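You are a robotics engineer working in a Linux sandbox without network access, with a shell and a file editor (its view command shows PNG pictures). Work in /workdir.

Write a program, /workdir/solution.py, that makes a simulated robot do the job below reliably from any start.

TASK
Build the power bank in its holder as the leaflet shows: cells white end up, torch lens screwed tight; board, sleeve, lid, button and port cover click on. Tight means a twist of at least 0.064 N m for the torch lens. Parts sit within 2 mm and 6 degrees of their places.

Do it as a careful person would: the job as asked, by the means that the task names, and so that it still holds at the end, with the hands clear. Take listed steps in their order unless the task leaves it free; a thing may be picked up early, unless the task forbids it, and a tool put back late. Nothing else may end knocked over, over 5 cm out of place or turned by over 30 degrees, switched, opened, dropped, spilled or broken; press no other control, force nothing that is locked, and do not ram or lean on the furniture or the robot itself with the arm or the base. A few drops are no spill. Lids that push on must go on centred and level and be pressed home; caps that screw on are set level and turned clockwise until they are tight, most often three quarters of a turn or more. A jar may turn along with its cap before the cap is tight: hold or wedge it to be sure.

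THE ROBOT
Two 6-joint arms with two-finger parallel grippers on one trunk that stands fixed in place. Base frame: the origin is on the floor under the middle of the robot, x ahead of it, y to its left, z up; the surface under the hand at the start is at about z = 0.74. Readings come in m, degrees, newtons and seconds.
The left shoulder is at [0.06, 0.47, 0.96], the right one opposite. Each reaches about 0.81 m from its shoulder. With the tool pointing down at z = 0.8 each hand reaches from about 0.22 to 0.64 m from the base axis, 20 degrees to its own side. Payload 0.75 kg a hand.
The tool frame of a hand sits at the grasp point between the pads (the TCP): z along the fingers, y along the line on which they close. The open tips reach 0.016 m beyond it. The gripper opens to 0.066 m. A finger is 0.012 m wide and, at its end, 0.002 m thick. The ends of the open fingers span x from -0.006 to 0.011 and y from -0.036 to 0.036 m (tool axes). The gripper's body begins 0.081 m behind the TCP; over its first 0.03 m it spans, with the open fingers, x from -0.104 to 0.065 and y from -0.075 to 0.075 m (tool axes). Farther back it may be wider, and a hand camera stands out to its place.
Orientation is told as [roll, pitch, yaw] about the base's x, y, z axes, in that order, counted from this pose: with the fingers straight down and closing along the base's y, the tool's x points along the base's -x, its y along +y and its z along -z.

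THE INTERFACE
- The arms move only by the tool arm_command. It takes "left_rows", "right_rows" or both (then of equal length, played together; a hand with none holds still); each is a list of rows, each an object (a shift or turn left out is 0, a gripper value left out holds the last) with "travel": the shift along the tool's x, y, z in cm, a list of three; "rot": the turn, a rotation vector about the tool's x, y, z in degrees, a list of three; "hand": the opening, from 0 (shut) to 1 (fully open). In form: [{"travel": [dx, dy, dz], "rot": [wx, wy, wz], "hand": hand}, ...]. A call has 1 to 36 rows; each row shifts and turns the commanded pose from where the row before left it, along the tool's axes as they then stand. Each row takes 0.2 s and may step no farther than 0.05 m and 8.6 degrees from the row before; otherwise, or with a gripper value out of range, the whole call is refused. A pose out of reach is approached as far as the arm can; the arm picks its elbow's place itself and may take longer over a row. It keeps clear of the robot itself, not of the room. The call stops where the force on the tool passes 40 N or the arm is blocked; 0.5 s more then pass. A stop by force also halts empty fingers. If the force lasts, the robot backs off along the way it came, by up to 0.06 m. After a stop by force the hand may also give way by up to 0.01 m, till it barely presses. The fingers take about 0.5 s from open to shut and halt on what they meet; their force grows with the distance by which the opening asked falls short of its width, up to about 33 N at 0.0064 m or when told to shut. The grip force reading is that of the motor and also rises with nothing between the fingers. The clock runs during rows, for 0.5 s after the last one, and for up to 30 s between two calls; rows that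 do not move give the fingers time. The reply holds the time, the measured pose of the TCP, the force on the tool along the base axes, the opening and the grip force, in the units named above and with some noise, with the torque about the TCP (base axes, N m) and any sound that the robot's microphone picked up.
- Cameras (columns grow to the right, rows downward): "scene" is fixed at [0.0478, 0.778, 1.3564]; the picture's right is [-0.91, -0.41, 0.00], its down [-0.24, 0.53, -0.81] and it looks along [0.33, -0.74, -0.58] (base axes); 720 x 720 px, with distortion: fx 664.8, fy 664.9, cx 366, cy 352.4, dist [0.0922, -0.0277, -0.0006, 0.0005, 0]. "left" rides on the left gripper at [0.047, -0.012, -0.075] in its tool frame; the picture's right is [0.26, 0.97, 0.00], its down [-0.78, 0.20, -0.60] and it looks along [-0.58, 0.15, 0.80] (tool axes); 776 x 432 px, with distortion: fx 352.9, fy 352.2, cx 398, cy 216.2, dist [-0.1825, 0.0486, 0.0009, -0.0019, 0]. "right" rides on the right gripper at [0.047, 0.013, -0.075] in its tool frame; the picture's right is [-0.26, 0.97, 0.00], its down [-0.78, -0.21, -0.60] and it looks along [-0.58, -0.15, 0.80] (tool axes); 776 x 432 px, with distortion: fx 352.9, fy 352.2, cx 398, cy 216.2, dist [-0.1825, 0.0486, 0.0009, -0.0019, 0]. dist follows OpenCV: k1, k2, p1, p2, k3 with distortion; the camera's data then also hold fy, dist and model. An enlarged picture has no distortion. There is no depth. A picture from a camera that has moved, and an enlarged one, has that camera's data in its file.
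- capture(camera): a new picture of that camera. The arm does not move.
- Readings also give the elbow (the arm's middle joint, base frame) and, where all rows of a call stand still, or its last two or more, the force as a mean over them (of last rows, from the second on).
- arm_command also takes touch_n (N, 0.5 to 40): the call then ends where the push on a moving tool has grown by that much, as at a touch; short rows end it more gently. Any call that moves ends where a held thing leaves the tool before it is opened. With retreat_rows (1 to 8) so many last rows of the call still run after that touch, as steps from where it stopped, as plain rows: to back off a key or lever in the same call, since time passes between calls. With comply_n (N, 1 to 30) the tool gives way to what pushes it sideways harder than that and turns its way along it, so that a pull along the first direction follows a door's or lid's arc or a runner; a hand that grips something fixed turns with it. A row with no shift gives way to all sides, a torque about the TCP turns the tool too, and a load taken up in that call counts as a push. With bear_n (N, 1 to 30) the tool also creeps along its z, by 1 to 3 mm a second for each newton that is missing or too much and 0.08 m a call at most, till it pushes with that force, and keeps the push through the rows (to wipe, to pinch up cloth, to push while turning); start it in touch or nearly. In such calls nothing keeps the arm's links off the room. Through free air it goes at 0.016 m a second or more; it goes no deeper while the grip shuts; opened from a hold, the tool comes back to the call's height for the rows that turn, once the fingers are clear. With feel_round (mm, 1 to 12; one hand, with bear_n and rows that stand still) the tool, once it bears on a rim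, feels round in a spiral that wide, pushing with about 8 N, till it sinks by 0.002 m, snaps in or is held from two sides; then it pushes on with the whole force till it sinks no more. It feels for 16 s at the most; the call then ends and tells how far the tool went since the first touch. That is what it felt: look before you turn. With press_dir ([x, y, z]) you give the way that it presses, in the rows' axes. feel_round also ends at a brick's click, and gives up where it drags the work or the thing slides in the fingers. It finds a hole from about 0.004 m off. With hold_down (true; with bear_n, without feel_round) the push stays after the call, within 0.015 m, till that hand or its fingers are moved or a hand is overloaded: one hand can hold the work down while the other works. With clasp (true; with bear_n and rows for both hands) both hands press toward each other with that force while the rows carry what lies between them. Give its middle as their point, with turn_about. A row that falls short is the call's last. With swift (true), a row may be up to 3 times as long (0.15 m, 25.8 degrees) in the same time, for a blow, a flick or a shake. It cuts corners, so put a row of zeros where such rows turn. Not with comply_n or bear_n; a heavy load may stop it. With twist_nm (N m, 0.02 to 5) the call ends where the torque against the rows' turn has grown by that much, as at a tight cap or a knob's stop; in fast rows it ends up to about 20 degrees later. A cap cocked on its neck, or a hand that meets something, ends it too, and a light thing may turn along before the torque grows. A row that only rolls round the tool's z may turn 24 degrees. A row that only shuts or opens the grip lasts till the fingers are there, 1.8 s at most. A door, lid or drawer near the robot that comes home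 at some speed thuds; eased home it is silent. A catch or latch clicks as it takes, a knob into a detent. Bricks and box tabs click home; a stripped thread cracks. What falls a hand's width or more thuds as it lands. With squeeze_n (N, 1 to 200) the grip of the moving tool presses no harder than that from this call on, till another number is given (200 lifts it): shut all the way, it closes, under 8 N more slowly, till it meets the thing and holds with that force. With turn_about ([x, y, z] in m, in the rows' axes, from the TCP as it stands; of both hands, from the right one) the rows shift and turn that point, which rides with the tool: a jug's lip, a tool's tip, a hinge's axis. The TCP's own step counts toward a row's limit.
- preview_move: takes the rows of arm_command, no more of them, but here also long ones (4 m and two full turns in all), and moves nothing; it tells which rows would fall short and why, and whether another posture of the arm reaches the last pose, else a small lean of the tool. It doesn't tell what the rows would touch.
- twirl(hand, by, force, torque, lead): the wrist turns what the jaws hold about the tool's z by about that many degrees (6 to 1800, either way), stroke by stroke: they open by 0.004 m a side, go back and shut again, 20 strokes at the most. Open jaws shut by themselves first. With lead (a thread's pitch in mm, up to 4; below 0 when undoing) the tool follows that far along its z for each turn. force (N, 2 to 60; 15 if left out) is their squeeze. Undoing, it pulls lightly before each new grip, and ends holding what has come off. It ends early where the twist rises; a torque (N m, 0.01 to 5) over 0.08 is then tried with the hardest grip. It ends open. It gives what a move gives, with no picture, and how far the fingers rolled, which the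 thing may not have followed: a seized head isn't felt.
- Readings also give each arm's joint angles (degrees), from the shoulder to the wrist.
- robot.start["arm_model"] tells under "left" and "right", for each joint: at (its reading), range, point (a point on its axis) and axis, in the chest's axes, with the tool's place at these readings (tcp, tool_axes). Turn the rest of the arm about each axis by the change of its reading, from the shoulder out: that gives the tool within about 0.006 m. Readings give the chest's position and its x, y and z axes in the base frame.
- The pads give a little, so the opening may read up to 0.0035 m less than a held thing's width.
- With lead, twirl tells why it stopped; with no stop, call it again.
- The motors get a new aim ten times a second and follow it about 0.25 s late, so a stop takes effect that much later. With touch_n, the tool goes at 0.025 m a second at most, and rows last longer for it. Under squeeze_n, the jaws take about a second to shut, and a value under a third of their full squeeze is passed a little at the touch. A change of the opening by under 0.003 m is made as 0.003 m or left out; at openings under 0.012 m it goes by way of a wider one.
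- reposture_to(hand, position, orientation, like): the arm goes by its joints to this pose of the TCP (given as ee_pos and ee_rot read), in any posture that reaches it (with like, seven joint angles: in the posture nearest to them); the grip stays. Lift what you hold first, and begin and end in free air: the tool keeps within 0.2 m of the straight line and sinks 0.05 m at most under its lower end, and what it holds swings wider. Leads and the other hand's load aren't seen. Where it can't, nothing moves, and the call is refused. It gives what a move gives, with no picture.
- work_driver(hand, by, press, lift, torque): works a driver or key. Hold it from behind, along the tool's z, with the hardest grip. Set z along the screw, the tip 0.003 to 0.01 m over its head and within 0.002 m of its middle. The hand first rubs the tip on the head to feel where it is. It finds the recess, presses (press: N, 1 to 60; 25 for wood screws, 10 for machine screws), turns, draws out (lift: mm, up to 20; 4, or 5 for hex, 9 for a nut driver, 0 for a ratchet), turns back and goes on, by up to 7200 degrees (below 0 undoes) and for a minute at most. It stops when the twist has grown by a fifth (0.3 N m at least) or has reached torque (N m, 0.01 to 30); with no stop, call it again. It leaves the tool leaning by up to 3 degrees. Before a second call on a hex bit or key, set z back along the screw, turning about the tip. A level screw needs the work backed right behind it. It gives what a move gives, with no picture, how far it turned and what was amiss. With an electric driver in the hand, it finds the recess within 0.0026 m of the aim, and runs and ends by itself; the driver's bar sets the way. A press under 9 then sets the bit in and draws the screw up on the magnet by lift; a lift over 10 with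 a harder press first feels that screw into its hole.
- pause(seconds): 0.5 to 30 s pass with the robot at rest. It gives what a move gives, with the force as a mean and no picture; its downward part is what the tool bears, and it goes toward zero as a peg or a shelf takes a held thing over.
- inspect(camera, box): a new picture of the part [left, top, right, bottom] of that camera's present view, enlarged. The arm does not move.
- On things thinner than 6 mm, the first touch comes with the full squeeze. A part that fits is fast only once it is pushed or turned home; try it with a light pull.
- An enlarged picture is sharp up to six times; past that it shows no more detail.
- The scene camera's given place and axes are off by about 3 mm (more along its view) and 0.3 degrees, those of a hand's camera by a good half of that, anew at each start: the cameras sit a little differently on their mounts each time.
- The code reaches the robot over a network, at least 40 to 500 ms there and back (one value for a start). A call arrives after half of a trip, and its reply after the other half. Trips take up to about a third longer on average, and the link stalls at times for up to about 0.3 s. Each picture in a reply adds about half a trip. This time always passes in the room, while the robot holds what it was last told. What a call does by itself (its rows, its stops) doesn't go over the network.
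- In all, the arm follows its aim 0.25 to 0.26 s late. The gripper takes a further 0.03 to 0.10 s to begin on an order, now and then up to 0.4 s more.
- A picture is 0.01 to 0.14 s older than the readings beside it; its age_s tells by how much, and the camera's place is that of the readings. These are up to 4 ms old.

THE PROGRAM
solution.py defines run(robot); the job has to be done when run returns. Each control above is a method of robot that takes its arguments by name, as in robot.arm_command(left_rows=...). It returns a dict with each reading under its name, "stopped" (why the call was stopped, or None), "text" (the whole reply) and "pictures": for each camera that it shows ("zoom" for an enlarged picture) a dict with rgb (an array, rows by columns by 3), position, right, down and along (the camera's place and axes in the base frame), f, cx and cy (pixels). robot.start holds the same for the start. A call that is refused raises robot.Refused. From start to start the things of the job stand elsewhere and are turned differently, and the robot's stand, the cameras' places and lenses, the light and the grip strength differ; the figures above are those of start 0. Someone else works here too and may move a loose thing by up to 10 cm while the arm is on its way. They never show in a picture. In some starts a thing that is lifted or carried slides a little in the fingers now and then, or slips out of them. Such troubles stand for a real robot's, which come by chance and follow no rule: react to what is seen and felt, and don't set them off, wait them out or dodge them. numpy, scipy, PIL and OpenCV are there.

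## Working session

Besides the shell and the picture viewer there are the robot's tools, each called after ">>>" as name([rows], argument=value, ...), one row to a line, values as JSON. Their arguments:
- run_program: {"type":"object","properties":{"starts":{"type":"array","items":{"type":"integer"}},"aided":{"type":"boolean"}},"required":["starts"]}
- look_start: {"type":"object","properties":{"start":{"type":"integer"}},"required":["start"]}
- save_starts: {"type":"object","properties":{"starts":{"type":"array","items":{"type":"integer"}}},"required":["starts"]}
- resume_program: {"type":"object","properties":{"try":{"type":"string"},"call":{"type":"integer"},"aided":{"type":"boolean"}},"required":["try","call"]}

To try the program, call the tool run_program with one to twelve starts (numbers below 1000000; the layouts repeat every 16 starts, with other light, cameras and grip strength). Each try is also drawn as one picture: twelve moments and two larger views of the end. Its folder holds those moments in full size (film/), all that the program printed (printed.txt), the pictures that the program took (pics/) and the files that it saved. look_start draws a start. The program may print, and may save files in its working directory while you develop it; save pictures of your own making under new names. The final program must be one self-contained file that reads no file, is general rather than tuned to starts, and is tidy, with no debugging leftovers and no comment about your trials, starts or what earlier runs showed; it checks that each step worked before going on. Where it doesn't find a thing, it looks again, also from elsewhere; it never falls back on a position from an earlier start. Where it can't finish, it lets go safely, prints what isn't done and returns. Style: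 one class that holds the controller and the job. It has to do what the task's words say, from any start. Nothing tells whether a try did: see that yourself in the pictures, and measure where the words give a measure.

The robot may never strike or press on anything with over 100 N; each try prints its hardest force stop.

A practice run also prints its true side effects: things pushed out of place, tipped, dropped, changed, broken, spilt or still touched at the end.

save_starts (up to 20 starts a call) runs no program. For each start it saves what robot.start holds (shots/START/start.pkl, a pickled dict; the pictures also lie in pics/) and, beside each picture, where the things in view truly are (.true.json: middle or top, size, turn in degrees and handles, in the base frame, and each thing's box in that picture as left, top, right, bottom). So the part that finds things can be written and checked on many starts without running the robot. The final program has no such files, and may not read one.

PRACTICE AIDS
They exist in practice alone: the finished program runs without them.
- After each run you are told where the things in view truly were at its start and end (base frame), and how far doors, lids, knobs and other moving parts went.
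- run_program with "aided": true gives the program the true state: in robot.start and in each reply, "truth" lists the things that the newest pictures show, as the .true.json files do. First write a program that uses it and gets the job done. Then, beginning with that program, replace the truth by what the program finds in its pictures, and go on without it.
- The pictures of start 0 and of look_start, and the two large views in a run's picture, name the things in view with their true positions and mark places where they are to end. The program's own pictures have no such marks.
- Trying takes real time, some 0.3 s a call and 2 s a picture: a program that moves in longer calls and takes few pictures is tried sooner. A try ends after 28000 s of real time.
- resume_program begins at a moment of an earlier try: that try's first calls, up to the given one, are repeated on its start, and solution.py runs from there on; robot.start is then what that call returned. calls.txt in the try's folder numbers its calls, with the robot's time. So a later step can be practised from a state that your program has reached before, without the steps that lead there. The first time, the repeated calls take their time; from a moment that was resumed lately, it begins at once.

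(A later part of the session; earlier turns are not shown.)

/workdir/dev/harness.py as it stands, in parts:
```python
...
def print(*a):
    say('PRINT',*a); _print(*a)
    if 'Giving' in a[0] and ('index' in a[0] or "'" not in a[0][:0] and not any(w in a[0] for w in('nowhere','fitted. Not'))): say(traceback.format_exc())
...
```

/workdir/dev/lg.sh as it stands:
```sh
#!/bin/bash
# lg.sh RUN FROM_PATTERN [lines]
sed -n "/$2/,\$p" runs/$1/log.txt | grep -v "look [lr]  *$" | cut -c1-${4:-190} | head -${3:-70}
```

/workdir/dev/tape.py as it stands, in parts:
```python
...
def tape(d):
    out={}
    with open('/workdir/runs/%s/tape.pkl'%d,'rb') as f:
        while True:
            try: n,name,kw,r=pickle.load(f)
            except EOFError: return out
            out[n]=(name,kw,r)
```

```bash
cd /workdir; sed -n 120,204p src/d_parts.py; for s in 160 161 162 163 164 165 166 167 168 169 170 171; do echo "== $s: $(grep ' stroke ' runs/041_start$s/log.txt | awk '{printf "%s%s(%s) ", $4, ($5=="True"?"!":""), $NF}')  $(grep 'SEC lens' runs/041_start$s/log.txt | cut -d' ' -f3-)"; done
```

```text
def resting(kind, R):
    """The pose of a part that is turned by R and stands centred on the origin."""
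    length, width, height = KINDS[kind].size
    box = grid_points((-length / 2, length / 2), (-width / 2, width / 2), (0, height)) @ R.T
    return pose(R, -np.r_[box.mean(0)[:2], box[:, 2].min()])


def rests_of(kind):
    """The ways in which a part may lie on the table, upright first."""
    return [resting(kind, R) for R in [np.eye(3), rot_x(np.pi)] + SIDE_RESTS.get(kind, [])]


def halfway(part):
    """The poses on the way to upright: a thick part that has fallen over on its end, a flat one tipped over its balance."""
    length, _, height = np.array(KINDS[part.kind].size) * MM
    if height > 0.4 * length:
        return [resting(part.kind, rot_y(np.pi / 2))] if tilt_of(part.pose) > 30 * DEG else []
    tipped = pose(rot_y(TIPPED), (length / 2, 0, 0.012)) @ pose(None, (-length / 2, 0, 0))
    return [tipped, tipped @ flat_pose(0, 0, 0, np.pi)][:3 - KINDS[part.kind].turns] if tilt_of(part.pose) > 120 * DEG else []


def fallen(thing):
    return tilt_of(thing.pose) > 10 * DEG


def hull_points(kind):
    length, width, height = KINDS[kind].size
    if KINDS[kind].turns == ROUND:
        ring = circles(width, count=8)[0]
    else:
        ring = oblong(length, width, -0.8, step=13)[0]
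    return np.vstack([raised(ring, z) for z in np.linspace(0, height, 2 + int(height // 25))]) * MM


TRUNK = (np.array([(1.0, 0, 0), UP]), np.array([0.176, 0.86]))


def fixtures_round(holder):
    """The leaflet that leans behind the holder and the wall behind that, as solids."""
    facing = flat_pose(*holder[:3, 3], wrap(yaw_of(holder) + np.pi / 2, np.pi))
    leaflet = Record(kind="solid", normals=np.array([rot_y(30 * DEG) @ (-1, 0, 0), (0, 1, 0), (0, -1, 0), UP]),
                     offsets=np.array([-0.114 * np.cos(30 * DEG), 0.218, 0.218, 0.27]))
    wall = Record(kind="solid", normals=np.array([[-1.0, 0, 0]]), offsets=np.array([-0.31]))
    return placed_solids(Record(shape=[leaflet, wall], pose=facing))


def recipe(slack, rim=None, seat=None, leave=0.0, force=0, spot=None, cants=(0,), over=None, jostle=0.25):
    """How a part is set in its place, by heights above that place in mm.

    slack is how well it has to be lined up (mm level, mm up, degrees of tilt and of turn), rim is where it has to find
    an opening, seat holds the heights at which it stands beside and in a close fit, and leave is where it is let go.
    force snaps it home, if need be pressing on spot, cants are the tilts toward the robot at which it still goes in,
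    over holds a part that it has to pass first, with the height of that, and jostle is how far a touch moves what is built.
    """
    entry = max(rim or 0, *(seat or (0,)), leave) * MM
    return Record(slack=slack, rim=rim and rim * MM, seat=seat and np.array(seat) * MM, leave=leave * MM, entry=entry,
                  top=over[1] * MM if over else entry, over=over and over[0], force=force, spot=spot and np.array(spot) * MM,
                  cants=cants, cant=0.0, jostle=jostle, tips=False)


RECIPES = {
    "table": recipe((3, 2, 1.5, 4), seat=(0, 0), jostle=0),
    "tip": recipe((4, 3, 2, 5), jostle=0),
    "blue": recipe((0.4, 1.5, 0.8, 0.3), leave=13, cants=(0, 4, 8)),
    "deep": recipe((0.35, 1, 0.6, 0.25), rim=7, cants=(0, 4, 7)),
    "cell": recipe((0.5, 1.2, 1, 10), rim=23.5, leave=12),
    "shallow": recipe((0.45, 1, 0.6, 0.3), rim=7.5, leave=-2),
    "red": recipe((0.5, 1, 0.8, 0.5), seat=(1, 1)),
    "board": recipe((0.5, 1, 0.8, 0.6), seat=(4.1, 0.8), force=32, spot=(4, 0, 11)),
    "sleeve": recipe((0.6, 1.2, 0.6, 0.5), rim=22, seat=(5.7, 1.5), force=32, over=("shallow", 65.5), jostle=1),
    "lid": recipe((0.6, 1, 0.6, 0.5), seat=(4.2, 1.2), force=32, spot=(5, 0, 16)),
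    "lens": recipe((0.6, 1, 1, 10), seat=(6.8, 3.8)),
    "cover": recipe((0.5, 1, 1, 1.2), seat=(5.2, 1.5), leave=2.5, force=26, spot=(0, 0, 8.3)),
    "button": recipe((0.5, 1, 1, 10), seat=(4, 1.2), leave=2, force=26, spot=(0, 0, 9)),
}

# The leaflet's steps: each part, what it is set on, and where on that (mm).
STEPS = ([("blue", "tray", (0, 0, 9)), ("deep", "tray", (0, 0, 10.2))]
         + [("cell", "deep", (x, y, 0.5)) for x, y in sorted(HOLES, key=lambda p: (-p[1], -p[0]))]
         + [("shallow", "deep", (0, 0, 57.2)), ("red", "shallow", (0, 0, 9)), ("board", "red", (0, 0, 5.7)),
            ("sleeve", "holder", (0, 0, 12)), ("lid", "sleeve", (0, 0, 76)),
            ("lens", "lid", (-38, 0, 16)), ("cover", "lid", (35, 0, 10.8)), ("button", "lid", (-12, 0, 12))])
LATE_PARTS = [kind for kind, _, _ in STEPS[12:]]
== 160: 119(0.09) 120(0.09) 120(0.09) 120(0.09) 120(0.09) 119(0.09) 20!(0.12) 3!(0.12)   SEC lens True [0.2 -0.3 0.6 0.2 -0.2 -0.0]
== 161: 120(0.09) 120(0.09) 120(0.09) 120(0.09) 120(0.09) 120(0.09) 1!(0.12) 3!(0.12)   SEC lens True [0.1 -0.4 0.2 -0.1 -0.7 0.0]
== 162: 120(0.09) 120(0.09) 120(0.09) 120(0.09) 120(0.09) 103!(0.09) 15!(0.12) 8!(0.12)   SEC lens True [0.4 -0.1 0.5 -0.2 -0.5 0.0]
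== 163: 120(0.09) 120(0.09) 120(0.09) 120(0.09) 120(0.09) 118!(0.09) 8!(0.12) 5!(0.12)   SEC lens True [0.1 -0.0 0.4 -0.1 0.2 -0.0]
== 164: 120(0.09) 120(0.09) 120(0.09) 120(0.09) 120(0.09) 116!(0.09) 1!(0.12) 26!(0.12)   SEC lens False [-0.6 -2.2 2.0 0.6 3.2 0.0]
== 165: 120(0.09) 120(0.09) 119(0.09) 120(0.09) 120(0.09) 115!(0.09) 11!(0.12) 5!(0.12)   SEC lens True [0.2 0.1 0.6 0.1 -0.3 -0.0]
== 166: 120(0.09) 120(0.09) 120(0.09) 120(0.09) 120(0.09) 120(0.09) 32!(0.12) 2!(0.12)   SEC lens True [-0.0 -0.2 0.4 -0.2 -0.2 0.0]
== 167: 45(0.09) 45(0.09) 45(0.09) 45(0.09) 45(0.09) 45(0.09) 45(0.09) 45(0.09) 45(0.09) 45(0.09) 45(0.09) 45(0.09) 45(0.09) 45(0.09) 45(0.09) 44!(0.12) 21!(0.12)   SEC lens True [-0.3 -0.7 1.1 0.1 -0.1 -0.0]
== 168: 120(0.09) 120(0.09) 120(0.09) 120(0.09) 120(0.09) 120(0.09) 119(0.12) 1!(0.12) 2!(0.12)   SEC lens True [0.8 -0.1 0.0 0.3 -1.4 -0.0]
== 169: 120(0.09) 120(0.09) 120(0.09) 120(0.09) 119(0.09) 119(0.09) 13!(0.12) 13!(0.12)   SEC lens True [0.1 0.0 0.3 -0.4 -0.2 0.0]
== 170: 120(0.09) 120(0.09) 120(0.09) 120(0.09) 120(0.09) 120(0.09) 2!(0.12) 4!(0.12)   SEC lens True [0.3 -0.7 -0.2 -1.2 -1.0 0.0]
== 171: 120(0.09) 120(0.09) 120(0.09) 120(0.09) 120(0.09) 120(0.09) 14!(0.12) 19!(0.12)   SEC lens True [0.1 -0.1 0.1 -0.3 -0.2 0.0]
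```

```bash
cd /workdir; cat dev/tape.py; cat dev/cap.py; python3 - <<'E'
import sys; sys.path.insert(0,'dev')
from tape import tape
t=tape('041_start160')
ks=sorted(t)
print(len(ks))
for k in ks[::60]:
    n,kw,r=t[k]
    print(k,n,[x for x in r.keys()][:30] if k==ks[0] else '', type(r.get('truth')))
for k in ks:
    n,kw,r=t[k]
    if r.get('truth') and 380<k<400:
        print(k,n,r['truth'][:20]); break
E
```

```text
import pickle
def tape(d):
    out={}
    with open('/workdir/runs/%s/tape.pkl'%d,'rb') as f:
        while True:
            try: n,name,kw,r=pickle.load(f)
            except EOFError: return out
            out[n]=(name,kw,r)
CAP[0]=2400
742
0 start ['stopped', 'text', 't', 'left_ee_pos', 'left_ee_rot', 'left_ft_force', 'left_torque', 'left_width', 'left_gripper_force', 'left_joint angles', 'left_elbow', 'right_ee_pos', 'right_ee_rot', 'right_ft_force', 'right_torque', 'right_width', 'right_gripper_force', 'right_joint angles', 'right_elbow', 'chest position', 'chest axes', 'truth', 'pictures', 'arm_model'] <class 'list'>
60 capture  <class 'list'>
120 arm_command  <class 'list'>
180 capture  <class 'list'>
240 arm_command  <class 'list'>
300 capture  <class 'list'>
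360 arm_command  <class 'list'>
420 reposture_to  <class 'list'>
480 arm_command  <class 'list'>
540 reposture_to  <class 'list'>
600 arm_command  <class 'list'>
660 arm_command  <class 'list'>
720 capture  <class 'list'>
381 capture [{'name': 'blue contact plate', 'centre': [0.477, 0.1, 0.75], 'size': [0.106, 0.043, 0.002], 'yaw': -90.0, 'tilt': 0, 'foot_top_z': [0.749, 0.75]}, {'name': 'deep cell frame', 'centre': [0.477, 0.1, 0.762], 'size': [0.107, 0.044, 0.024], 'yaw': 90.0, 'tilt': 0, 'foot_top_z': [0.75, 0.774]}, {'name': 'round cell', 'centre': [0.466, 0.121, 0.783], 'size': [0.018, 0.018, 0.065], 'yaw': -125.0, 'tilt': 0, 'foot_top_z': [0.75, 0.815]}, {'name': 'round cell', 'centre': [0.467, 0.1, 0.783], 'size': [0.018, 0.018, 0.065], 'yaw': -91.0, 'tilt': 0, 'foot_top_z': [0.75, 0.815]}, {'name': 'round cell', 'centre': [0.467, 0.079, 0.783], 'size': [0.018, 0.018, 0.065], 'yaw': -95.0, 'tilt': 0, 'foot_top_z': [0.75, 0.815]}, {'name': 'round cell', 'centre': [0.488, 0.121, 0.783], 'size': [0.018, 0.018, 0.065], 'yaw': -121.0, 'tilt': 0, 'foot_top_z': [0.75, 0.815]}, {'name': 'round cell', 'centre': [0.488, 0.058, 0.783], 'size': [0.018, 0.018, 0.065], 'yaw': 76.0, 'tilt': 0, 'foot_top_z': [0.75, 0.815]}, {'name': 'round cell', 'centre': [0.466, 0.143, 0.783], 'size': [0.018, 0.018, 0.065], 'yaw': -122.0, 'tilt': 0, 'foot_top_z': [0.75, 0.815]}, {'name': 'round cell', 'centre': [0.467, 0.058, 0.783], 'size': [0.018, 0.018, 0.065], 'yaw': -151.0, 'tilt': 0, 'foot_top_z': [0.75, 0.815]}, {'name': 'round cell', 'centre': [0.487, 0.142, 0.783], 'size': [0.018, 0.018, 0.065], 'yaw': -173.0, 'tilt': 0, 'foot_top_z': [0.75, 0.815]}, {'name': 'round cell', 'centre': [0.487, 0.1, 0.783], 'size': [0.018, 0.018, 0.065], 'yaw': -128.0, 'tilt': 0, 'foot_top_z': [0.75, 0.815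]}, {'name': 'round cell', 'centre': [0.488, 0.08, 0.783], 'size': [0.018, 0.018, 0.065], 'yaw': -12.0, 'tilt': 0, 'foot_top_z': [0.75, 0.815]}, {'name': 'shallow cell frame', 'centre': [0.477, 0.1, 0.813], 'size': [0.107, 0.044, 0.011], 'yaw': -90.0, 'tilt': 0, 'foot_top_z': [0.807, 0.819]}, {'name': 'red contact plate', 'centre': [0.428, -0.056, 0.756], 'size': [0.1, 0.038, 0.01], 'yaw': -89.0, 'tilt': 0, 'foot_top_z': [0.751, 0.761]}, {'name': 'charger board', 'centre': [0.516, -0.054, 0.754], 'size': [0.096, 0.038, 0.014], 'yaw': -89.0, 'tilt': 0, 'foot_top_z': [0.747, 0.761]}, {'name': 'power bank sleeve', 'centre': [0.536, -0.285, 0.781], 'size': [0.114, 0.051, 0.082], 'yaw': 13.0, 'tilt': 0, 'foot_top_z': [0.74, 0.822]}]
```

```bash
cd /workdir; dev/lg.sh 041_start162 "PLAN button" 70 200 | cut -c1-200; cat runs/041_start162/printed.txt | tail
```

```text
979 1812s PLAN button [317.7 198.5 740.1 0.0 -0.3 2.7] left direct cost 1.0 lean 0 at [0.0 -0.0 6.7] cpu 0.5
982 1817s look l lid:161/0.99/1 cover:96/0.90/18 
982 1817s PLAN button [317.7 198.5 740.1 0.0 -0.3 2.7] left direct cost 1.0 lean 0 at [0.0 -0.0 6.7] cpu 0.5
985 1824s look l lid:13/1.00/0 button:44/1.00/0 
987 1826s look l button:44/1.00/0 
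989 1828s look l button:45/0.91/0 
990 1831s steer 1 [0.7 0.2 0.8 -0.1 -0.1 0.1]
991 1832s attach button width 11.6 32.8
993 1834s look l button:21/1.00/0 hand[-0.0 0.1 -0.1 -0.0 -0.0 -0.0]
996 1840s look l lid:80/1.00/1 button:21/0.90/1 hand[0.2 -0.0 -0.7 -0.5 -0.1 -0.0]
998 1842s look l lid:76/0.99/0 button:21/0.95/1 hand[0.2 -0.0 -0.7 -0.5 -0.1 -0.0]
    f 999 [1.3 2.2 3.4 -0.0 -0.0 89.9] F [-1.9 2.1 6.5]
    f 1000 [-0.0 0.8 1.0 0.0 0.2 90.4] F [-0.9 2.0 5.3]
   push 9
    p 1001 [-0.2 0.1 -0.1] F [0.6 -0.1 9.4]
    p 1002 [-0.1 0.2 -0.1] F [1.0 -0.3 4.9]
1003 1849s look l lid:73/1.00/3 button:11/1.00/1 hand[0.2 -0.0 -0.7 -0.5 -0.1 -0.0]
   ! 1004 ['heard: snap']
    f 1004 [-0.6 0.0 0.9 0.0 0.2 90.4] F [1.1 -0.8 -1.3]
1006 1852s look l lid:92/0.82/1 button:29/1.00/1 
1006 1852s REL button [-0.5 -0.2 2.0 0.3 0.1 0.0] snapped
1006 1852s SEC button True [-0.5 -0.2 2.0 0.3 0.1 0.0]
PRINT The power bank is built.
left err [2.0 0.8 -0.3 -6.2 0.0 -1.2] [-0.7 -0.0 -1.4 -0.4 -0.8 0.1] [0.1 -0.1 -0.1 -0.0 -0.0 -0.0] [0.3 1.2 -0.2 -0.0 -0.1 0.2]
right err [0.8 -0.3 0.1 -2.3 0.3 1.8] [5.5 -2.8 -0.2 -0.2 0.2 0.0] [-0.0 0.3 0.0 -0.0 0.0 -0.0] [1.4 2.4 0.2 -0.1 0.1 -0.1]
1008 1860s END cpu 186
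Trying again: the deep isn't where it should be.
Trying again: the cell slipped in the fingers.
Trying again: no hand can bring the cell to its place.
Trying again: the sleeve slipped in the fingers.
Trying again: the cover doesn't go on.
Trying again: the cover slipped in the fingers.
The power bank is built.
```

```bash
cd /workdir; python3 - <<'E'
import sys; sys.path.insert(0,'dev')
from tape import tape
t=tape('041_start162')
for k in range(996,1009):
    if k not in t: continue
    n,kw,r=t[k]
    tr=[(x['name'][:12],x['centre'],x['tilt'],x['foot_top_z']) for x in (r.get('truth') or []) if 'button' in x['name'] or 'lid' in x['name']]
    rows=kw.get('left_rows',[])
    print(k,n,len(rows),[x.get('hand') for x in rows][:1],r.get('left_ee_pos'),r.get('left_width'),r.get('left_ft_force'),'snap' in r.get('text',''),tr)
print(t[1004][2]['text'][:900])
E
for s in 160 161 163 165 166 167 168 169 170 171; do echo "== $s"; dev/lg.sh 041_start$s "attach button" 60 150 | grep -E "heard|REL|SEC|push|  p " | cut -c1-110; done
```

```text
996 capture 0 [] None None None False []
997 arm_command 3 [None] [0.4321, 0.106, 0.8687] 0.0116 [-1.0, 1.3, 0.8] False []
998 capture 0 [] None None None False []
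999 arm_command 6 [None] [0.4332, 0.1048, 0.8632] 0.0116 [-1.9, 2.1, 6.5] False []
1000 arm_command 6 [None] [0.4318, 0.106, 0.8609] 0.0116 [-0.9, 2.0, 5.3] False []
1001 arm_command 3 [None] [0.4316, 0.1061, 0.8608] 0.0116 [0.6, -0.1, 9.4] False []
1002 arm_command 2 [None] [0.4317, 0.1062, 0.8608] 0.0116 [1.0, -0.3, 4.9] False []
1003 capture 0 [] None None None False []
1004 arm_command 3 [0.2696969696969697] [0.4316, 0.1063, 0.8608] 0.0177 [1.1, -0.8, -1.3] True []
1005 arm_command 4 [None] [0.4299, 0.1093, 0.8896] 0.0177 [-0.1, -0.9, -1.4] False []
1006 capture 0 [] None None None False []
1007 reposture_to 0 [] [0.4302, 0.1091, 0.8901] 0.0177 [0.8, 1.0, -0.9] False []
1008 arm_command 29 [None] [0.3227, 0.4208, 0.9919] 0.0177 [1.9, -0.6, -0.1] False []
t: 1850.6
left_ee_pos: [0.4316, 0.1063, 0.8608]
left_ee_rot: [4.6, 3.0, -80.0]
left_ft_force: [1.1, -0.8, -1.3]
left_mean force: [0.86, -1.14, 0.38]
left_torque: [-0.05, -0.02, -0.03]
left_width: 0.0177
left_gripper_force: 0.0
left_joint angles: [46.5, 39.1, 0.0, 69.6, -5.8, 71.5, -31.8]
left_elbow: [0.222, 0.2991, 1.1549]
right_ee_pos: [0.314, -0.4034, 0.9936]
right_ee_rot: [1.7, -1.2, 30.3]
right_ft_force: [-0.1, 0.1, -0.7]
right_mean force: [-0.2, 0.04, -0.1]
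right_torque: [0.01, -0.01, 0.01]
right_width: 0.0587
right_gripper_force: 0.1
right_joint angles: [13.2, -17.0, 0.0, 120.7, 2.0, 75.7, -17.7]
right_elbow: [0.0299, -0.477, 1.2638]
left joints allow a turn about the tool's z of: [140.0, -200.0]
chest position: [-0.0001, 0.0001, 0.96]
chest axes: [[1.0, 0.0, 0.0], [0.0, 1.0, 0.0], [0.0, 0.0, 1.0]]
heard: snap
== 160
   push 9
   ! 735 ['heard: snap']
    p 735 [-0.4 -0.2 -1.2] F [5.4 -4.7 11.0]
    p 736 [-0.0 -0.2 -1.0] F [1.1 -1.4 3.1]
739 1241s REL button [-0.6 -0.4 1.8 0.1 0.1 -0.0] snapped
739 1241s SEC button True [-0.6 -0.4 1.8 0.1 0.1 -0.0]
== 161
   push 9
    p 885 [0.3 0.1 -0.4] F [0.8 0.0 10.6]
    p 886 [0.2 -0.0 -0.2] F [-0.2 0.5 5.0]
890 1875s REL button [-0.5 -0.3 2.0 0.5 0.2 0.0] 
   push 26
    p 897 [-0.4 0.1 -0.5] F [1.1 0.4 7.0]
   ! 898 ['heard: snap']
    p 898 [-0.6 0.5 -2.5] F [3.7 -2.8 15.6]
    p 899 [-0.7 0.6 -1.9] F [2.1 -1.7 6.4]
902 1895s SEC button True [-0.9 -1.0 2.9 1.1 -0.2 -0.0]
== 163
   push 9
   ! 856 ['heard: snap']
    p 856 [0.4 0.1 -1.2] F [2.1 -1.5 7.4]
    p 857 [0.6 0.2 -0.9] F [-0.8 0.3 0.4]
860 1512s REL button [-0.6 0.0 0.8 0.2 0.2 -0.0] snapped
860 1512s SEC button True [-0.6 0.0 0.8 0.2 0.2 -0.0]
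== 165
   push 9
   ! 778 ['heard: snap']
    p 778 [-0.2 0.3 -1.0] F [-3.5 1.5 9.3]
    p 779 [-0.1 0.2 -0.8] F [-2.3 2.1 1.3]
782 1409s REL button [-0.6 -0.3 1.5 0.2 -0.1 -0.0] snapped
782 1409s SEC button True [-0.6 -0.3 1.5 0.2 -0.1 -0.0]
== 166
   push 9
   ! 705 ['heard: snap']
    p 705 [-0.1 -0.2 -1.6] F [2.7 -1.7 10.8]
    p 706 [-0.1 -0.3 -1.6] F [-0.7 -0.5 2.9]
709 1417s REL button [-0.5 -0.4 1.2 0.1 0.1 -0.0] snapped
709 1417s SEC button True [-0.5 -0.4 1.2 0.1 0.1 -0.0]
== 167
   push 9
    p 940 [-0.3 0.4 -0.3] F [0.8 -0.5 11.1]
    p 941 [-0.1 -0.0 -0.1] F [-1.3 0.7 2.5]
945 1903s REL button [-0.2 0.1 1.8 -0.3 0.4 -0.0] 
   push 26
    p 955 [-1.2 0.5 -1.0] F [-0.6 1.1 7.2]
   ! 956 ['heard: snap']
    p 956 [-1.1 0.7 -2.2] F [2.0 -0.4 11.9]
    p 957 [-0.8 0.5 -1.1] F [-0.5 0.7 1.4]
960 1931s SEC button True [-0.4 -0.4 0.8 0.4 1.6 -0.0]
== 168
   push 9
   ! 713 ['heard: snap']
    p 713 [-0.1 -0.2 -1.0] F [-0.2 0.2 8.8]
    p 714 [0.1 0.0 -0.8] F [-1.2 -0.8 3.5]
717 1320s REL button [0.5 0.1 1.4 0.0 0.1 0.0] snapped
717 1320s SEC button True [0.5 0.1 1.4 0.0 0.1 0.0]
== 169
   push 9
    p 759 [0.1 -0.2 -0.6] F [3.3 4.1 8.9]
    p 760 [0.5 -0.0 -0.5] F [2.9 2.2 4.5]
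764 1305s REL button [0.4 -1.2 1.2 0.1 0.1 -0.0] 
   push 26
   ! 775 ['heard: snap']
    p 775 [-0.4 0.5 -1.0] F [-2.1 1.4 8.6]
    p 776 [-1.3 1.5 -0.5] F [-0.4 0.1 0.4]
779 1334s SEC button True [-0.0 -1.3 2.3 0.3 -0.6 -0.0]
== 170
   push 9
    p 822 [-0.3 0.3 -0.3] F [0.9 0.3 10.6]
    p 823 [-1.5 0.4 0.6] F [-2.6 1.7 -0.3]
   push 9
    p 827 [0.1 0.3 -0.4] F [4.6 -2.5 12.1]
    p 828 [-0.3 0.1 -0.1] F [2.5 -1.0 3.5]
832 1647s REL button [0.1 0.2 2.2 0.3 -0.4 0.0] 
   push 26
   ! 839 ['heard: snap']
    p 839 [-0.7 0.2 -1.4] F [4.2 -2.8 10.1]
    p 840 [-0.5 -0.1 -0.9] F [4.1 -2.7 2.9]
843 1667s SEC button True [-0.1 -0.9 1.2 0.6 -0.3 -0.0]
== 171
   push 9
    p 814 [0.0 0.1 -0.3] F [-0.1 0.1 7.9]
    p 815 [0.4 -0.1 -0.2] F [-0.7 0.5 4.9]
   push 9
    p 819 [-0.2 0.2 -0.4] F [3.0 -1.6 9.4]
   ! 820 ['heard: snap']
    p 820 [0.2 -0.0 -1.0] F [7.5 -3.2 4.8]
823 1548s REL button [0.2 0.0 0.4 0.1 0.1 0.0] snapped
823 1548s SEC button True [0.2 0.0 0.4 0.1 0.1 0.0]
```

```bash
cd /workdir; ls runs/041_start162 runs/041_start162/film | head -40; python3 - <<'E'
import sys; sys.path.insert(0,'dev')
from tape import tape
for s in (162,160,168):
    t=tape('041_start%d'%s)
    ks=sorted(t)
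    for k in ks[-12:]:
        n,kw,r=t[k]
        if r.get('truth') and n=='capture': print(s,k,n,[(x['name'][:10],x['centre'],x['tilt'],x['foot_top_z']) for x in r['truth']])
E
```

```text
runs/041_start162:
calls.txt
ck_blue.pkl
ck_board.pkl
ck_button.pkl
ck_cell.pkl
ck_cover.pkl
ck_deep.pkl
ck_end.pkl
ck_lens.pkl
ck_lid.pkl
ck_none339.pkl
ck_red.pkl
ck_round100.pkl
ck_round306.pkl
ck_round340.pkl
ck_round543.pkl
ck_round898.pkl
ck_round927.pkl
ck_shallow.pkl
ck_sleeve.pkl
film
film.png
log.txt
pics
printed.txt
solution.py
tape.pkl
views.pkl

runs/041_start162/film:
00_0s.png
01_54s.png
02_121s.png
03_190s.png
04_310s.png
05_425s.png
06_660s.png
07_858s.png
08_1055s.png
162 998 capture [('blue conta', [0.428, 0.1, 0.75], 0, [0.749, 0.75]), ('deep cell ', [0.428, 0.1, 0.762], 0, [0.75, 0.774]), ('round cell', [0.417, 0.142, 0.783], 0, [0.75, 0.815]), ('round cell', [0.417, 0.121, 0.783], 0, [0.75, 0.815]), ('round cell', [0.438, 0.142, 0.783], 0, [0.75, 0.815]), ('round cell', [0.438, 0.1, 0.783], 0, [0.75, 0.815]), ('round cell', [0.438, 0.079, 0.783], 0, [0.75, 0.815]), ('round cell', [0.417, 0.079, 0.783], 0, [0.75, 0.815]), ('round cell', [0.417, 0.1, 0.783], 0, [0.75, 0.815]), ('round cell', [0.417, 0.058, 0.783], 0, [0.75, 0.815]), ('round cell', [0.438, 0.121, 0.783], 0, [0.75, 0.815]), ('round cell', [0.438, 0.058, 0.783], 0, [0.75, 0.815]), ('shallow ce', [0.427, 0.1, 0.813], 0, [0.807, 0.819]), ('red contac', [0.427, 0.1, 0.821], 0, [0.816, 0.826]), ('charger bo', [0.427, 0.1, 0.829], 0, [0.822, 0.836]), ('power bank', [0.428, 0.1, 0.793], 0, [0.752, 0.834])]
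162 1003 capture [('blue conta', [0.429, 0.1, 0.75], 0, [0.749, 0.75]), ('deep cell ', [0.428, 0.1, 0.762], 0, [0.75, 0.774]), ('round cell', [0.417, 0.142, 0.783], 0, [0.75, 0.815]), ('round cell', [0.417, 0.121, 0.783], 0, [0.75, 0.815]), ('round cell', [0.438, 0.142, 0.783], 0, [0.75, 0.815]), ('round cell', [0.438, 0.1, 0.783], 0, [0.75, 0.815]), ('round cell', [0.438, 0.079, 0.783], 0, [0.75, 0.815]), ('round cell', [0.417, 0.079, 0.783], 0, [0.75, 0.815]), ('round cell', [0.417, 0.1, 0.783], 0, [0.75, 0.815]), ('round cell', [0.417, 0.058, 0.783], 0, [0.75, 0.815]), ('round cell', [0.438, 0.121, 0.783], 0, [0.75, 0.815]), ('round cell', [0.438, 0.058, 0.783], 0, [0.75, 0.815]), ('shallow ce', [0.428, 0.1, 0.813], 0, [0.807, 0.819]), ('red contac', [0.428, 0.1, 0.821], 0, [0.816, 0.826]), ('charger bo', [0.428, 0.1, 0.829], 0, [0.822, 0.836]), ('power bank', [0.428, 0.1, 0.793], 0, [0.752, 0.834])]
162 1006 capture [('blue conta', [0.429, 0.1, 0.75], 0, [0.749, 0.75]), ('deep cell ', [0.428, 0.1, 0.762], 0, [0.75, 0.774]), ('round cell', [0.417, 0.142, 0.783], 0, [0.75, 0.815]), ('round cell', [0.417, 0.121, 0.783], 0, [0.75, 0.815]), ('round cell', [0.438, 0.142, 0.783], 0, [0.75, 0.815]), ('round cell', [0.438, 0.1, 0.783], 0, [0.75, 0.815]), ('round cell', [0.438, 0.079, 0.783], 0, [0.75, 0.815]), ('round cell', [0.417, 0.079, 0.783], 0, [0.75, 0.815]), ('round cell', [0.417, 0.1, 0.783], 0, [0.75, 0.815]), ('round cell', [0.417, 0.058, 0.783], 0, [0.75, 0.815]), ('round cell', [0.438, 0.121, 0.783], 0, [0.75, 0.815]), ('round cell', [0.438, 0.058, 0.783], 0, [0.75, 0.815]), ('shallow ce', [0.428, 0.1, 0.813], 0, [0.807, 0.819]), ('red contac', [0.428, 0.1, 0.821], 0, [0.816, 0.826]), ('charger bo', [0.428, 0.1, 0.829], 0, [0.822, 0.836]), ('power bank', [0.428,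 0.1, 0.793], 0, [0.752, 0.834])]
160 731 capture [('blue conta', [0.477, 0.1, 0.75], 0, [0.749, 0.75]), ('deep cell ', [0.477, 0.1, 0.762], 0, [0.75, 0.774]), ('round cell', [0.467, 0.1, 0.783], 0, [0.75, 0.815]), ('round cell', [0.467, 0.079, 0.783], 0, [0.75, 0.815]), ('round cell', [0.488, 0.121, 0.783], 0, [0.75, 0.815]), ('round cell', [0.466, 0.142, 0.783], 0, [0.75, 0.815]), ('round cell', [0.467, 0.059, 0.783], 0, [0.75, 0.815]), ('round cell', [0.488, 0.142, 0.783], 0, [0.75, 0.815]), ('round cell', [0.488, 0.1, 0.783], 0, [0.75, 0.815]), ('round cell', [0.488, 0.079, 0.783], 0, [0.75, 0.815]), ('shallow ce', [0.477, 0.1, 0.813], 0, [0.807, 0.819]), ('red contac', [0.477, 0.1, 0.821], 0, [0.816, 0.826]), ('charger bo', [0.477, 0.1, 0.829], 0, [0.822, 0.836]), ('power bank', [0.478, 0.1, 0.793], 0, [0.752, 0.834]), ('power bank', [0.478, 0.1, 0.839], 0, [0.828, 0.85]), ('power butt', [0.477, 0.113, 0.862], 0, [0.856, 0.867])]
160 733 capture [('blue conta', [0.477, 0.1, 0.75], 0, [0.749, 0.75]), ('deep cell ', [0.477, 0.1, 0.762], 0, [0.75, 0.774]), ('round cell', [0.467, 0.1, 0.783], 0, [0.75, 0.815]), ('round cell', [0.467, 0.079, 0.783], 0, [0.75, 0.815]), ('round cell', [0.488, 0.121, 0.783], 0, [0.75, 0.815]), ('round cell', [0.466, 0.142, 0.783], 0, [0.75, 0.815]), ('round cell', [0.467, 0.059, 0.783], 0, [0.75, 0.815]), ('round cell', [0.488, 0.142, 0.783], 0, [0.75, 0.815]), ('round cell', [0.488, 0.1, 0.783], 0, [0.75, 0.815]), ('round cell', [0.488, 0.079, 0.783], 0, [0.75, 0.815]), ('shallow ce', [0.477, 0.1, 0.813], 0, [0.807, 0.819]), ('red contac', [0.477, 0.1, 0.821], 0, [0.816, 0.826]), ('charger bo', [0.477, 0.1, 0.829], 0, [0.822, 0.836]), ('power bank', [0.478, 0.1, 0.793], 0, [0.752, 0.834]), ('power bank', [0.478, 0.1, 0.839], 0, [0.828, 0.85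]), ('power butt', [0.477, 0.113, 0.853], 0, [0.848, 0.858])]
160 739 capture [('blue conta', [0.477, 0.1, 0.75], 0, [0.749, 0.75]), ('deep cell ', [0.477, 0.1, 0.762], 0, [0.75, 0.774]), ('round cell', [0.467, 0.1, 0.783], 0, [0.75, 0.815]), ('round cell', [0.467, 0.079, 0.783], 0, [0.75, 0.815]), ('round cell', [0.487, 0.121, 0.783], 0, [0.75, 0.815]), ('round cell', [0.466, 0.142, 0.783], 0, [0.75, 0.815]), ('round cell', [0.467, 0.059, 0.783], 0, [0.75, 0.815]), ('round cell', [0.487, 0.142, 0.783], 0, [0.75, 0.815]), ('round cell', [0.488, 0.1, 0.783], 0, [0.75, 0.815]), ('round cell', [0.488, 0.079, 0.783], 0, [0.75, 0.815]), ('shallow ce', [0.477, 0.1, 0.813], 0, [0.807, 0.819]), ('red contac', [0.477, 0.1, 0.821], 0, [0.816, 0.826]), ('charger bo', [0.477, 0.1, 0.829], 0, [0.822, 0.836]), ('power bank', [0.478, 0.1, 0.793], 0, [0.752, 0.834]), ('power bank', [0.478, 0.1, 0.839], 0, [0.828, 0.85]), ('power butt', [0.478, 0.112, 0.844], 0, [0.839, 0.849])]
168 709 capture [('deep cell ', [0.478, -0.05, 0.762], 0, [0.75, 0.774]), ('round cell', [0.467, -0.029, 0.783], 0, [0.75, 0.815]), ('round cell', [0.467, -0.071, 0.783], 0, [0.75, 0.815]), ('round cell', [0.488, -0.008, 0.783], 0, [0.75, 0.815]), ('round cell', [0.488, -0.071, 0.783], 0, [0.75, 0.815]), ('round cell', [0.488, -0.029, 0.783], 0, [0.75, 0.815]), ('round cell', [0.467, -0.008, 0.783], 0, [0.75, 0.815]), ('round cell', [0.467, -0.05, 0.783], 0, [0.75, 0.815]), ('round cell', [0.467, -0.092, 0.783], 0, [0.75, 0.815]), ('round cell', [0.488, -0.051, 0.783], 0, [0.75, 0.815]), ('round cell', [0.488, -0.092, 0.783], 0, [0.75, 0.815]), ('shallow ce', [0.478, -0.05, 0.813], 0, [0.807, 0.819]), ('red contac', [0.478, -0.051, 0.821], 0, [0.816, 0.826]), ('charger bo', [0.478, -0.051, 0.829], 0, [0.822, 0.836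]), ('power bank', [0.478, -0.05, 0.793], 0, [0.752, 0.834]), ('power bank', [0.478, -0.05, 0.839], 0, [0.828, 0.85])]
168 711 capture [('deep cell ', [0.478, -0.05, 0.762], 0, [0.75, 0.774]), ('round cell', [0.467, -0.029, 0.783], 0, [0.75, 0.815]), ('round cell', [0.467, -0.071, 0.783], 0, [0.75, 0.815]), ('round cell', [0.488, -0.008, 0.783], 0, [0.75, 0.815]), ('round cell', [0.488, -0.071, 0.783], 0, [0.75, 0.815]), ('round cell', [0.488, -0.029, 0.783], 0, [0.75, 0.815]), ('round cell', [0.467, -0.008, 0.783], 0, [0.75, 0.815]), ('round cell', [0.467, -0.05, 0.783], 0, [0.75, 0.815]), ('round cell', [0.467, -0.092, 0.783], 0, [0.75, 0.815]), ('round cell', [0.488, -0.051, 0.783], 0, [0.75, 0.815]), ('round cell', [0.488, -0.092, 0.783], 0, [0.75, 0.815]), ('shallow ce', [0.478, -0.05, 0.813], 0, [0.807, 0.819]), ('red contac', [0.478, -0.051, 0.821], 0, [0.816, 0.826]), ('charger bo', [0.478, -0.051, 0.829], 0, [0.822, 0.836]), ('power bank', [0.478, -0.05, 0.793], 0, [0.752, 0.834]), ('power bank', [0.478, -0.05, 0.839], 0, [0.828, 0.85])]
168 717 capture [('deep cell ', [0.478, -0.05, 0.762], 0, [0.75, 0.774]), ('round cell', [0.467, -0.029, 0.783], 0, [0.75, 0.815]), ('round cell', [0.467, -0.071, 0.783], 0, [0.75, 0.815]), ('round cell', [0.488, -0.008, 0.783], 0, [0.75, 0.815]), ('round cell', [0.488, -0.071, 0.783], 0, [0.75, 0.815]), ('round cell', [0.488, -0.029, 0.783], 0, [0.75, 0.815]), ('round cell', [0.467, -0.008, 0.783], 0, [0.75, 0.815]), ('round cell', [0.467, -0.05, 0.783], 0, [0.75, 0.815]), ('round cell', [0.467, -0.092, 0.783], 0, [0.75, 0.815]), ('round cell', [0.488, -0.051, 0.783], 0, [0.75, 0.815]), ('round cell', [0.488, -0.092, 0.783], 0, [0.75, 0.815]), ('shallow ce', [0.478, -0.05, 0.813], 0, [0.807, 0.819]), ('red contac', [0.478, -0.051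, 0.821], 0, [0.816, 0.826]), ('charger bo', [0.478, -0.051, 0.829], 0, [0.822, 0.836]), ('power bank', [0.478, -0.05, 0.793], 0, [0.752, 0.834]), ('power bank', [0.478, -0.05, 0.839], 0, [0.828, 0.85])]
```

```bash
cd /workdir; cat > dev/hid.py <<'E'
import sys,numpy as np; sys.path.insert(0,'dev')
from tape import tape
for s in range(160,172):
    t=tape('041_start%d'%s)
    last=None
    for k in sorted(t):
        n,kw,r=t[k]
        tr=r.get('truth')
        if tr and n=='capture':
            names=[x['name'] for x in tr]
            if any('charger' in x for x in names) and any('red' in x for x in names) and any('shallow' in x for x in names) and any('sleeve' in x['name'] and abs(x['centre'][2]-0.793)<0.002 for x in tr):
                if s!=164 or k<630: last=(k,tr)
    k,tr=last
    sl=[x for x in tr if 'sleeve' in x['name']][0]
    c=np.array(sl['centre'])
    out=[]
    for x in tr:
        if 'cell' in x['name'] and 'frame' not in x['name']: continue
        d=np.round((np.array(x['centre'])-c*[1,1,0])*1000).astype(int)
        out.append('%s%s y%d t%d'%(x['name'][:4],list(map(int,d)),x['yaw'],x['tilt']))
    cells=[x for x in tr if x['name']=='round cell']
    dz={x['centre'][2] for x in cells}; tl={x['tilt'] for x in cells}
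    print(s,k,' '.join(out),len(cells),dz,tl)
E
python3 dev/hid.py
```

```text
160 739 blue[-1, 0, 750] y-90 t0 deep[-1, 0, 762] y90 t0 shal[-1, 0, 813] y-90 t0 red [-1, 0, 821] y-90 t0 char[-1, 0, 829] y-90 t0 powe[0, 0, 793] y90 t0 powe[0, 0, 839] y-90 t0 powe[0, 12, 844] y-125 t0 8 {0.783} {0}
161 902 blue[-1, 1, 750] y-90 t0 deep[-1, 1, 762] y-90 t0 shal[-1, 1, 813] y-90 t0 red [-1, 2, 821] y90 t0 char[-1, 2, 829] y-90 t0 powe[0, 0, 793] y90 t0 10 {0.783} {0}
162 1006 blue[1, 0, 750] y-90 t0 deep[0, 0, 762] y-90 t0 shal[0, 0, 813] y-90 t0 red [0, 0, 821] y-90 t0 char[0, 0, 829] y-91 t0 powe[0, 0, 793] y-90 t0 10 {0.783} {0}
163 860 blue[-1, 1, 750] y-90 t0 deep[-1, 1, 762] y90 t0 shal[-1, 0, 813] y90 t0 red [-1, 1, 821] y-90 t0 char[-1, 1, 829] y-90 t0 powe[0, 0, 793] y-90 t0 10 {0.783} {0}
164 626 blue[-1, 1, 750] y90 t0 deep[-1, 1, 762] y90 t0 shal[-1, 0, 813] y90 t0 red [-1, 0, 821] y-90 t0 char[-1, 0, 829] y-90 t0 powe[0, 0, 793] y-90 t0 10 {0.783} {0}
165 782 blue[0, 1, 750] y-90 t0 deep[0, 1, 762] y-90 t0 shal[-1, 0, 813] y-91 t0 red [-1, 1, 821] y-91 t0 char[-1, 1, 829] y-90 t0 powe[0, 0, 793] y90 t0 10 {0.783} {0}
166 709 blue[-1, -1, 750] y-90 t0 deep[0, 0, 762] y-90 t0 shal[0, -1, 813] y-90 t0 red [-1, -1, 821] y-90 t0 char[-1, -1, 829] y-90 t0 powe[0, 0, 793] y90 t0 10 {0.783} {0}
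167 646 blue[-1, 0, 750] y-91 t0 deep[0, 1, 762] y-90 t0 shal[0, 0, 813] y-90 t0 red [-1, 1, 821] y-91 t0 char[-1, 1, 829] y-91 t0 powe[0, 0, 793] y-91 t0 10 {0.783} {0}
168 717 deep[0, 0, 762] y-90 t0 shal[0, 0, 813] y-90 t0 red [0, -1, 821] y-90 t0 char[0, -1, 829] y-90 t0 powe[0, 0, 793] y90 t0 powe[0, 0, 839] y-90 t0 10 {0.783} {0}
169 779 blue[-1, -1, 750] y-90 t0 deep[0, -1, 762] y-90 t0 shal[0, -1, 813] y-90 t0 red [0, 0, 821] y-90 t0 char[0, 0, 829] y-90 t0 powe[0, 0, 793] y-90 t0 10 {0.783} {0}
170 843 blue[-1, 0, 750] y-90 t0 deep[-1, 1, 762] y-90 t0 shal[-1, 1, 813] y90 t0 red [-1, 1, 821] y-90 t0 char[-1, 1, 829] y-90 t0 powe[0, 0, 793] y-90 t0 10 {0.783} {0}
171 823 blue[-1, 1, 750] y-90 t0 deep[-1, 1, 762] y90 t0 shal[-1, 0, 813] y90 t0 red [0, 0, 821] y-90 t0 char[0, 0, 829] y-90 t0 powe[0, 0, 793] y-90 t0 10 {0.783} {0}
```

View /workdir/runs/041_start162/film.png

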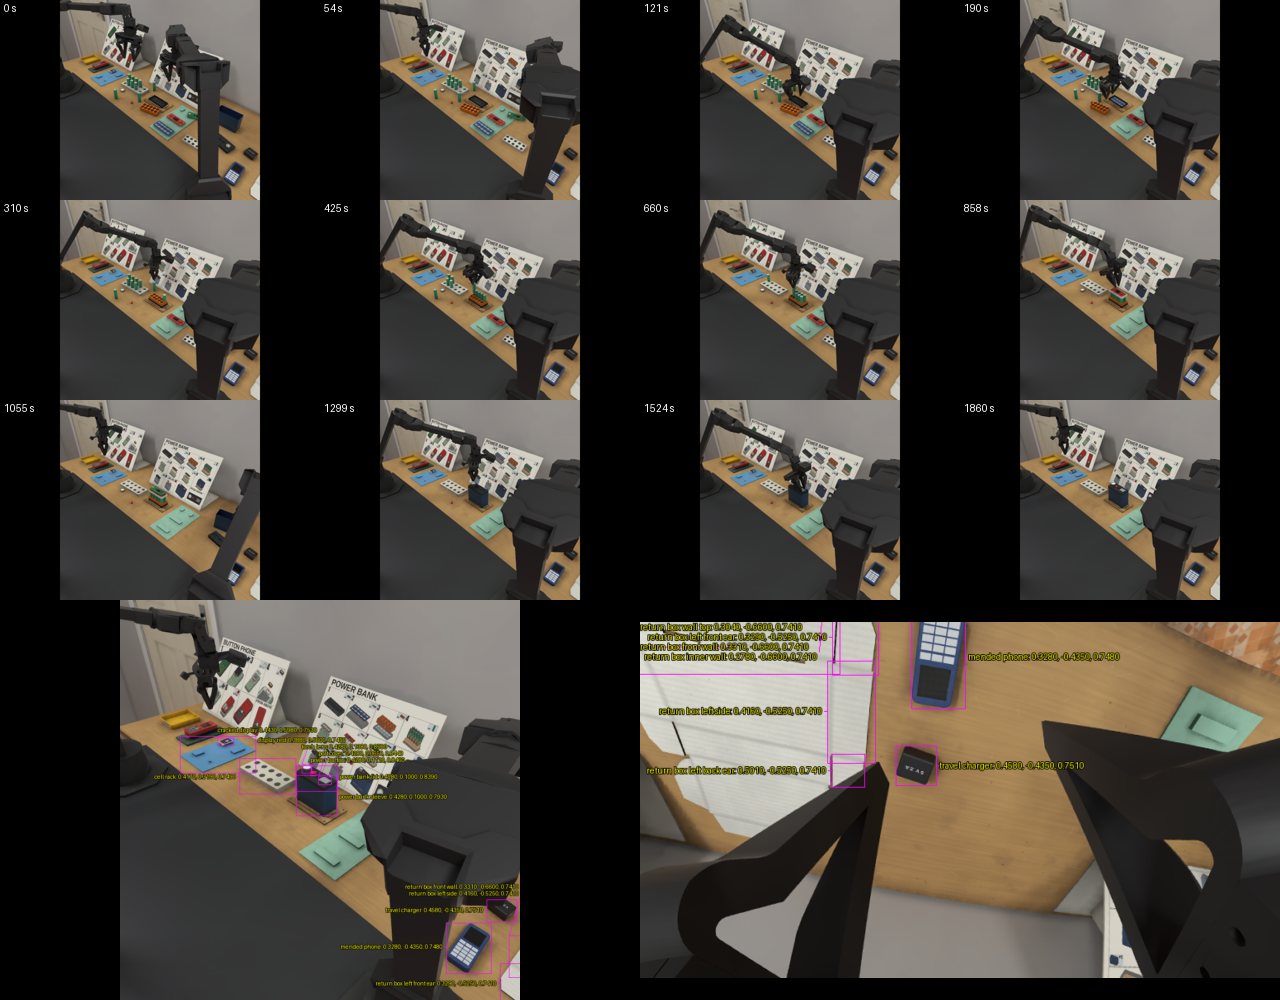

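```bash
cd /workdir; diff old/src_0345/g_job.py old/src_0515/g_job.py; for d in runs/039_* runs/038_* runs/037_*; do echo "== $d $(dev/lg.sh $(basename $d) "attach button" 80 150 | grep -E "heard|REL|SEC|push" | cut -c1-70 | tr '\n' '|')"; done 2>/dev/null | cut -c1-330
```

```text
501c501
<     def stroke(self, arm, task):
---
>     def stroke(self, arm, task, twist):
512c512
<         stopped = self.follow(arm, path, twist_nm=TWIST)
---
>         stopped = self.follow(arm, path, twist_nm=twist)
516c516
<         """Turns a part on its neck till the twist stops two strokes in a row, or it is down and the fingers only slip round it."""
---
>         """Runs a part down its neck with a light grip, then turns it with a firm one till the twist stops two strokes in a row."""
525c525
<         turned, stops = 0.0, 0
---
>         turned, stops, stage = 0.0, 0, RUNNING_DOWN
527,528c527,528
<             self.grasp(arm, part, grip, above(0), squeeze_n=SCREW_SQUEEZE * max(1, turned / (900 * DEG)))
<             angle, stopped = self.stroke(arm, task)
---
>             self.grasp(arm, part, grip, above(0), squeeze_n=stage.squeeze)
>             angle, stopped = self.stroke(arm, task, stage.twist)
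530,532d529
<             turned, stops = turned + angle, stops + 1 if stopped else 0
<             if stops >= 2 and angle < 30 * DEG:
<                 return True
535c532,533
<             if turned > MOST_TURN or not self.within(part, task, ON_NECK):
---
>             turned, stops = turned + angle, stops + 1 if stopped and stage is TIGHTENING else 0
>             if (stops >= 2 and angle < 30 * DEG) or turned > MOST_TURN or not self.within(part, task, ON_NECK):
536a535,536
>             if stopped or turned > THREAD:
>                 stage = TIGHTENING
== runs/039_start148    ! 792 ['heard: snap']|   push 9|796 1422s REL button [0.2 0.0 1.0 -0.1 -0.2 0.0] snapped|796 1422s SEC button True [0.2 0.0 1.0 -0.1 -0.2 0.0]|
== runs/039_start149    push 9|   ! 827 ['heard: snap']|831 1582s REL button [-0.5 -0.2 1.3 0.2 0.3 0.0] snapped|831 1582s SEC button True [-0.5 -0.2 1.3 0.2 0.3 0.0]|
== runs/039_start150    push 9|   ! 795 ['heard: snap']|798 1350s REL button [-0.6 -0.3 1.3 0.3 0.2 0.0] snapped|798 1350s SEC button True [-0.6 -0.3 1.3 0.3 0.2 0.0]|
== runs/039_start151    push 9|   push 9|   ! 1101 ['heard: snap']|1105 1992s REL button [-0.2 -0.0 0.7 -0.2 0.1 -0.0] snapped|1105 1992s SEC button True [-0.2 -0.0 0.7 -0.2 0.1 -0.0]|
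== runs/039_start152    push 9|788 1542s REL button [0.5 0.3 2.8 0.1 0.1 -0.0] |   push 26|   ! 798 ['heard: snap']|802 1565s SEC button True [0.5 -1.4 3.5 0.1 -0.3 0.0]|
== runs/039_start153    push 9|   ! 716 ['heard: snap']|720 1250s REL button [0.3 0.0 0.8 0.3 -0.0 -0.0] snapped|720 1250s SEC button True [0.3 0.0 0.8 0.3 -0.0 -0.0]|
== runs/039_start154    push 9|831 1636s REL button [0.1 0.5 2.2 0.4 0.6 0.0] |   push 26|   ! 838 ['heard: snap']|842 1655s SEC button True [-0.2 -1.1 1.9 0.8 0.0 0.0]|
== runs/039_start155    push 9|   ! 783 ['heard: snap']|787 1330s REL button [0.2 -0.0 0.4 0.0 0.0 -0.0] snapped|787 1330s SEC button True [0.2 -0.0 0.4 0.0 0.0 -0.0]|
== runs/039_start156    push 9|   ! 768 ['heard: snap']|772 1336s REL button [-0.5 -0.3 1.5 0.1 -0.0 0.0] snapped|772 1336s SEC button True [-0.5 -0.3 1.5 0.1 -0.0 0.0]|
== runs/039_start157    push 9|   ! 842 ['heard: snap']|846 1426s REL button [-0.6 -0.4 1.7 0.5 0.2 0.0] snapped|846 1426s SEC button True [-0.6 -0.4 1.7 0.5 0.2 0.0]|
== runs/039_start158    push 9|   push 9|   push 9|   push 9|   push 9|   push 9|   push 9|   push 9|   push 9|   push 9|802 1257s REL button [-0.6 -0.6 2.8 0.3 0.3 0.0] |   push 26|   ! 811 ['heard: snap']|815 1274s SEC button True [-0.5 -1.5 4.3 1.1 0.3 -0.0]|
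== runs/039_start159    ! 816 ['heard: snap']|819 1645s REL button [0.3 0.2 1.1 0.1 -0.0 0.0] snapped|819 1645s SEC button True [0.3 0.2 1.1 0.1 -0.0 0.0]|
== runs/038_start136    push 26|   ! 802 ['heard: snap']|806 1395s REL button [-0.1 -0.3 1.4 -0.1 0.2 0.0] snapped|806 1395s SEC button True [-0.1 -0.3 1.4 -0.1 0.2 0.0]|
== runs/038_start137    push 26|   ! 949 ['heard: snap']|953 1697s REL button [0.4 -0.6 0.4 -0.1 -0.1 -0.0] snapped|953 1697s SEC button True [0.4 -0.6 0.4 -0.1 -0.1 -0.0]|
== runs/038_start138    push 26|   ! 877 ['heard: snap']|   ! 878 ['heard: pop']|   ! 880 ['heard: snap']|   push 26|898 1928s REL button [0.0 -0.9 2.3 0.9 0.0 -0.1] snapped|898 1928s SEC button True [0.0 -0.9 2.3 0.9 0.0 -0.1]|
== runs/038_start139 
== runs/038_start140    push 26|   ! 712 ['heard: snap']|716 1210s REL button [-0.7 -0.4 1.7 0.4 0.2 0.0] snapped|716 1210s SEC button True [-0.7 -0.4 1.7 0.4 0.2 0.0]|
== runs/038_start141    push 26|   ! 745 ['heard: snap']|749 1293s REL button [-0.5 -0.4 1.8 0.4 0.2 0.0] snapped|749 1293s SEC button True [-0.5 -0.4 1.8 0.4 0.2 0.0]|
== runs/038_start142    push 26|   ! 708 ['heard: snap']|712 1239s REL button [-0.4 -0.3 1.3 0.3 0.1 0.0] snapped|712 1239s SEC button True [-0.4 -0.3 1.3 0.3 0.1 0.0]|
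== runs/038_start143    push 26|   ! 857 ['heard: snap']|861 1576s REL button [0.2 -0.0 0.4 0.0 -0.0 0.0] snapped|861 1576s SEC button True [0.2 -0.0 0.4 0.0 -0.0 0.0]|
== runs/038_start144    push 26|   ! 929 ['heard: snap']|   push 26|945 1595s REL button [0.4 -1.0 2.3 0.4 -0.3 -0.0] snapped|945 1595s SEC button True [0.4 -1.0 2.3 0.4 -0.3 -0.0]|
== runs/038_start145    push 26|   push 26|902 1778s REL button [-0.5 -0.2 2.2 0.4 0.1 0.0] |   push 26|   ! 910 ['heard: snap']|914 1796s SEC button True [-0.8 -0.9 2.9 1.2 0.9 0.0]|
== runs/038_start146    push 26|   ! 800 ['heard: snap']|804 1323s REL button [-0.3 -0.3 0.9 0.1 0.0 0.0] snapped|804 1323s SEC button True [-0.3 -0.3 0.9 0.1 0.0 0.0]|
== runs/038_start147    push 26|   ! 732 ['heard: snap']|736 1251s REL button [-0.9 -0.0 0.9 -0.2 -0.1 0.0] snapped|736 1251s SEC button True [-0.9 -0.0 0.9 -0.2 -0.1 0.0]|
== runs/037_start121 
== runs/037_start122 
== runs/037_start124 
== runs/037_start125 
== runs/037_start126 
== runs/037_start127 
== runs/037_start128 
== runs/037_start129 
== runs/037_start130 
== runs/037_start131 
== runs/037_start133 
== runs/037_start135 
```

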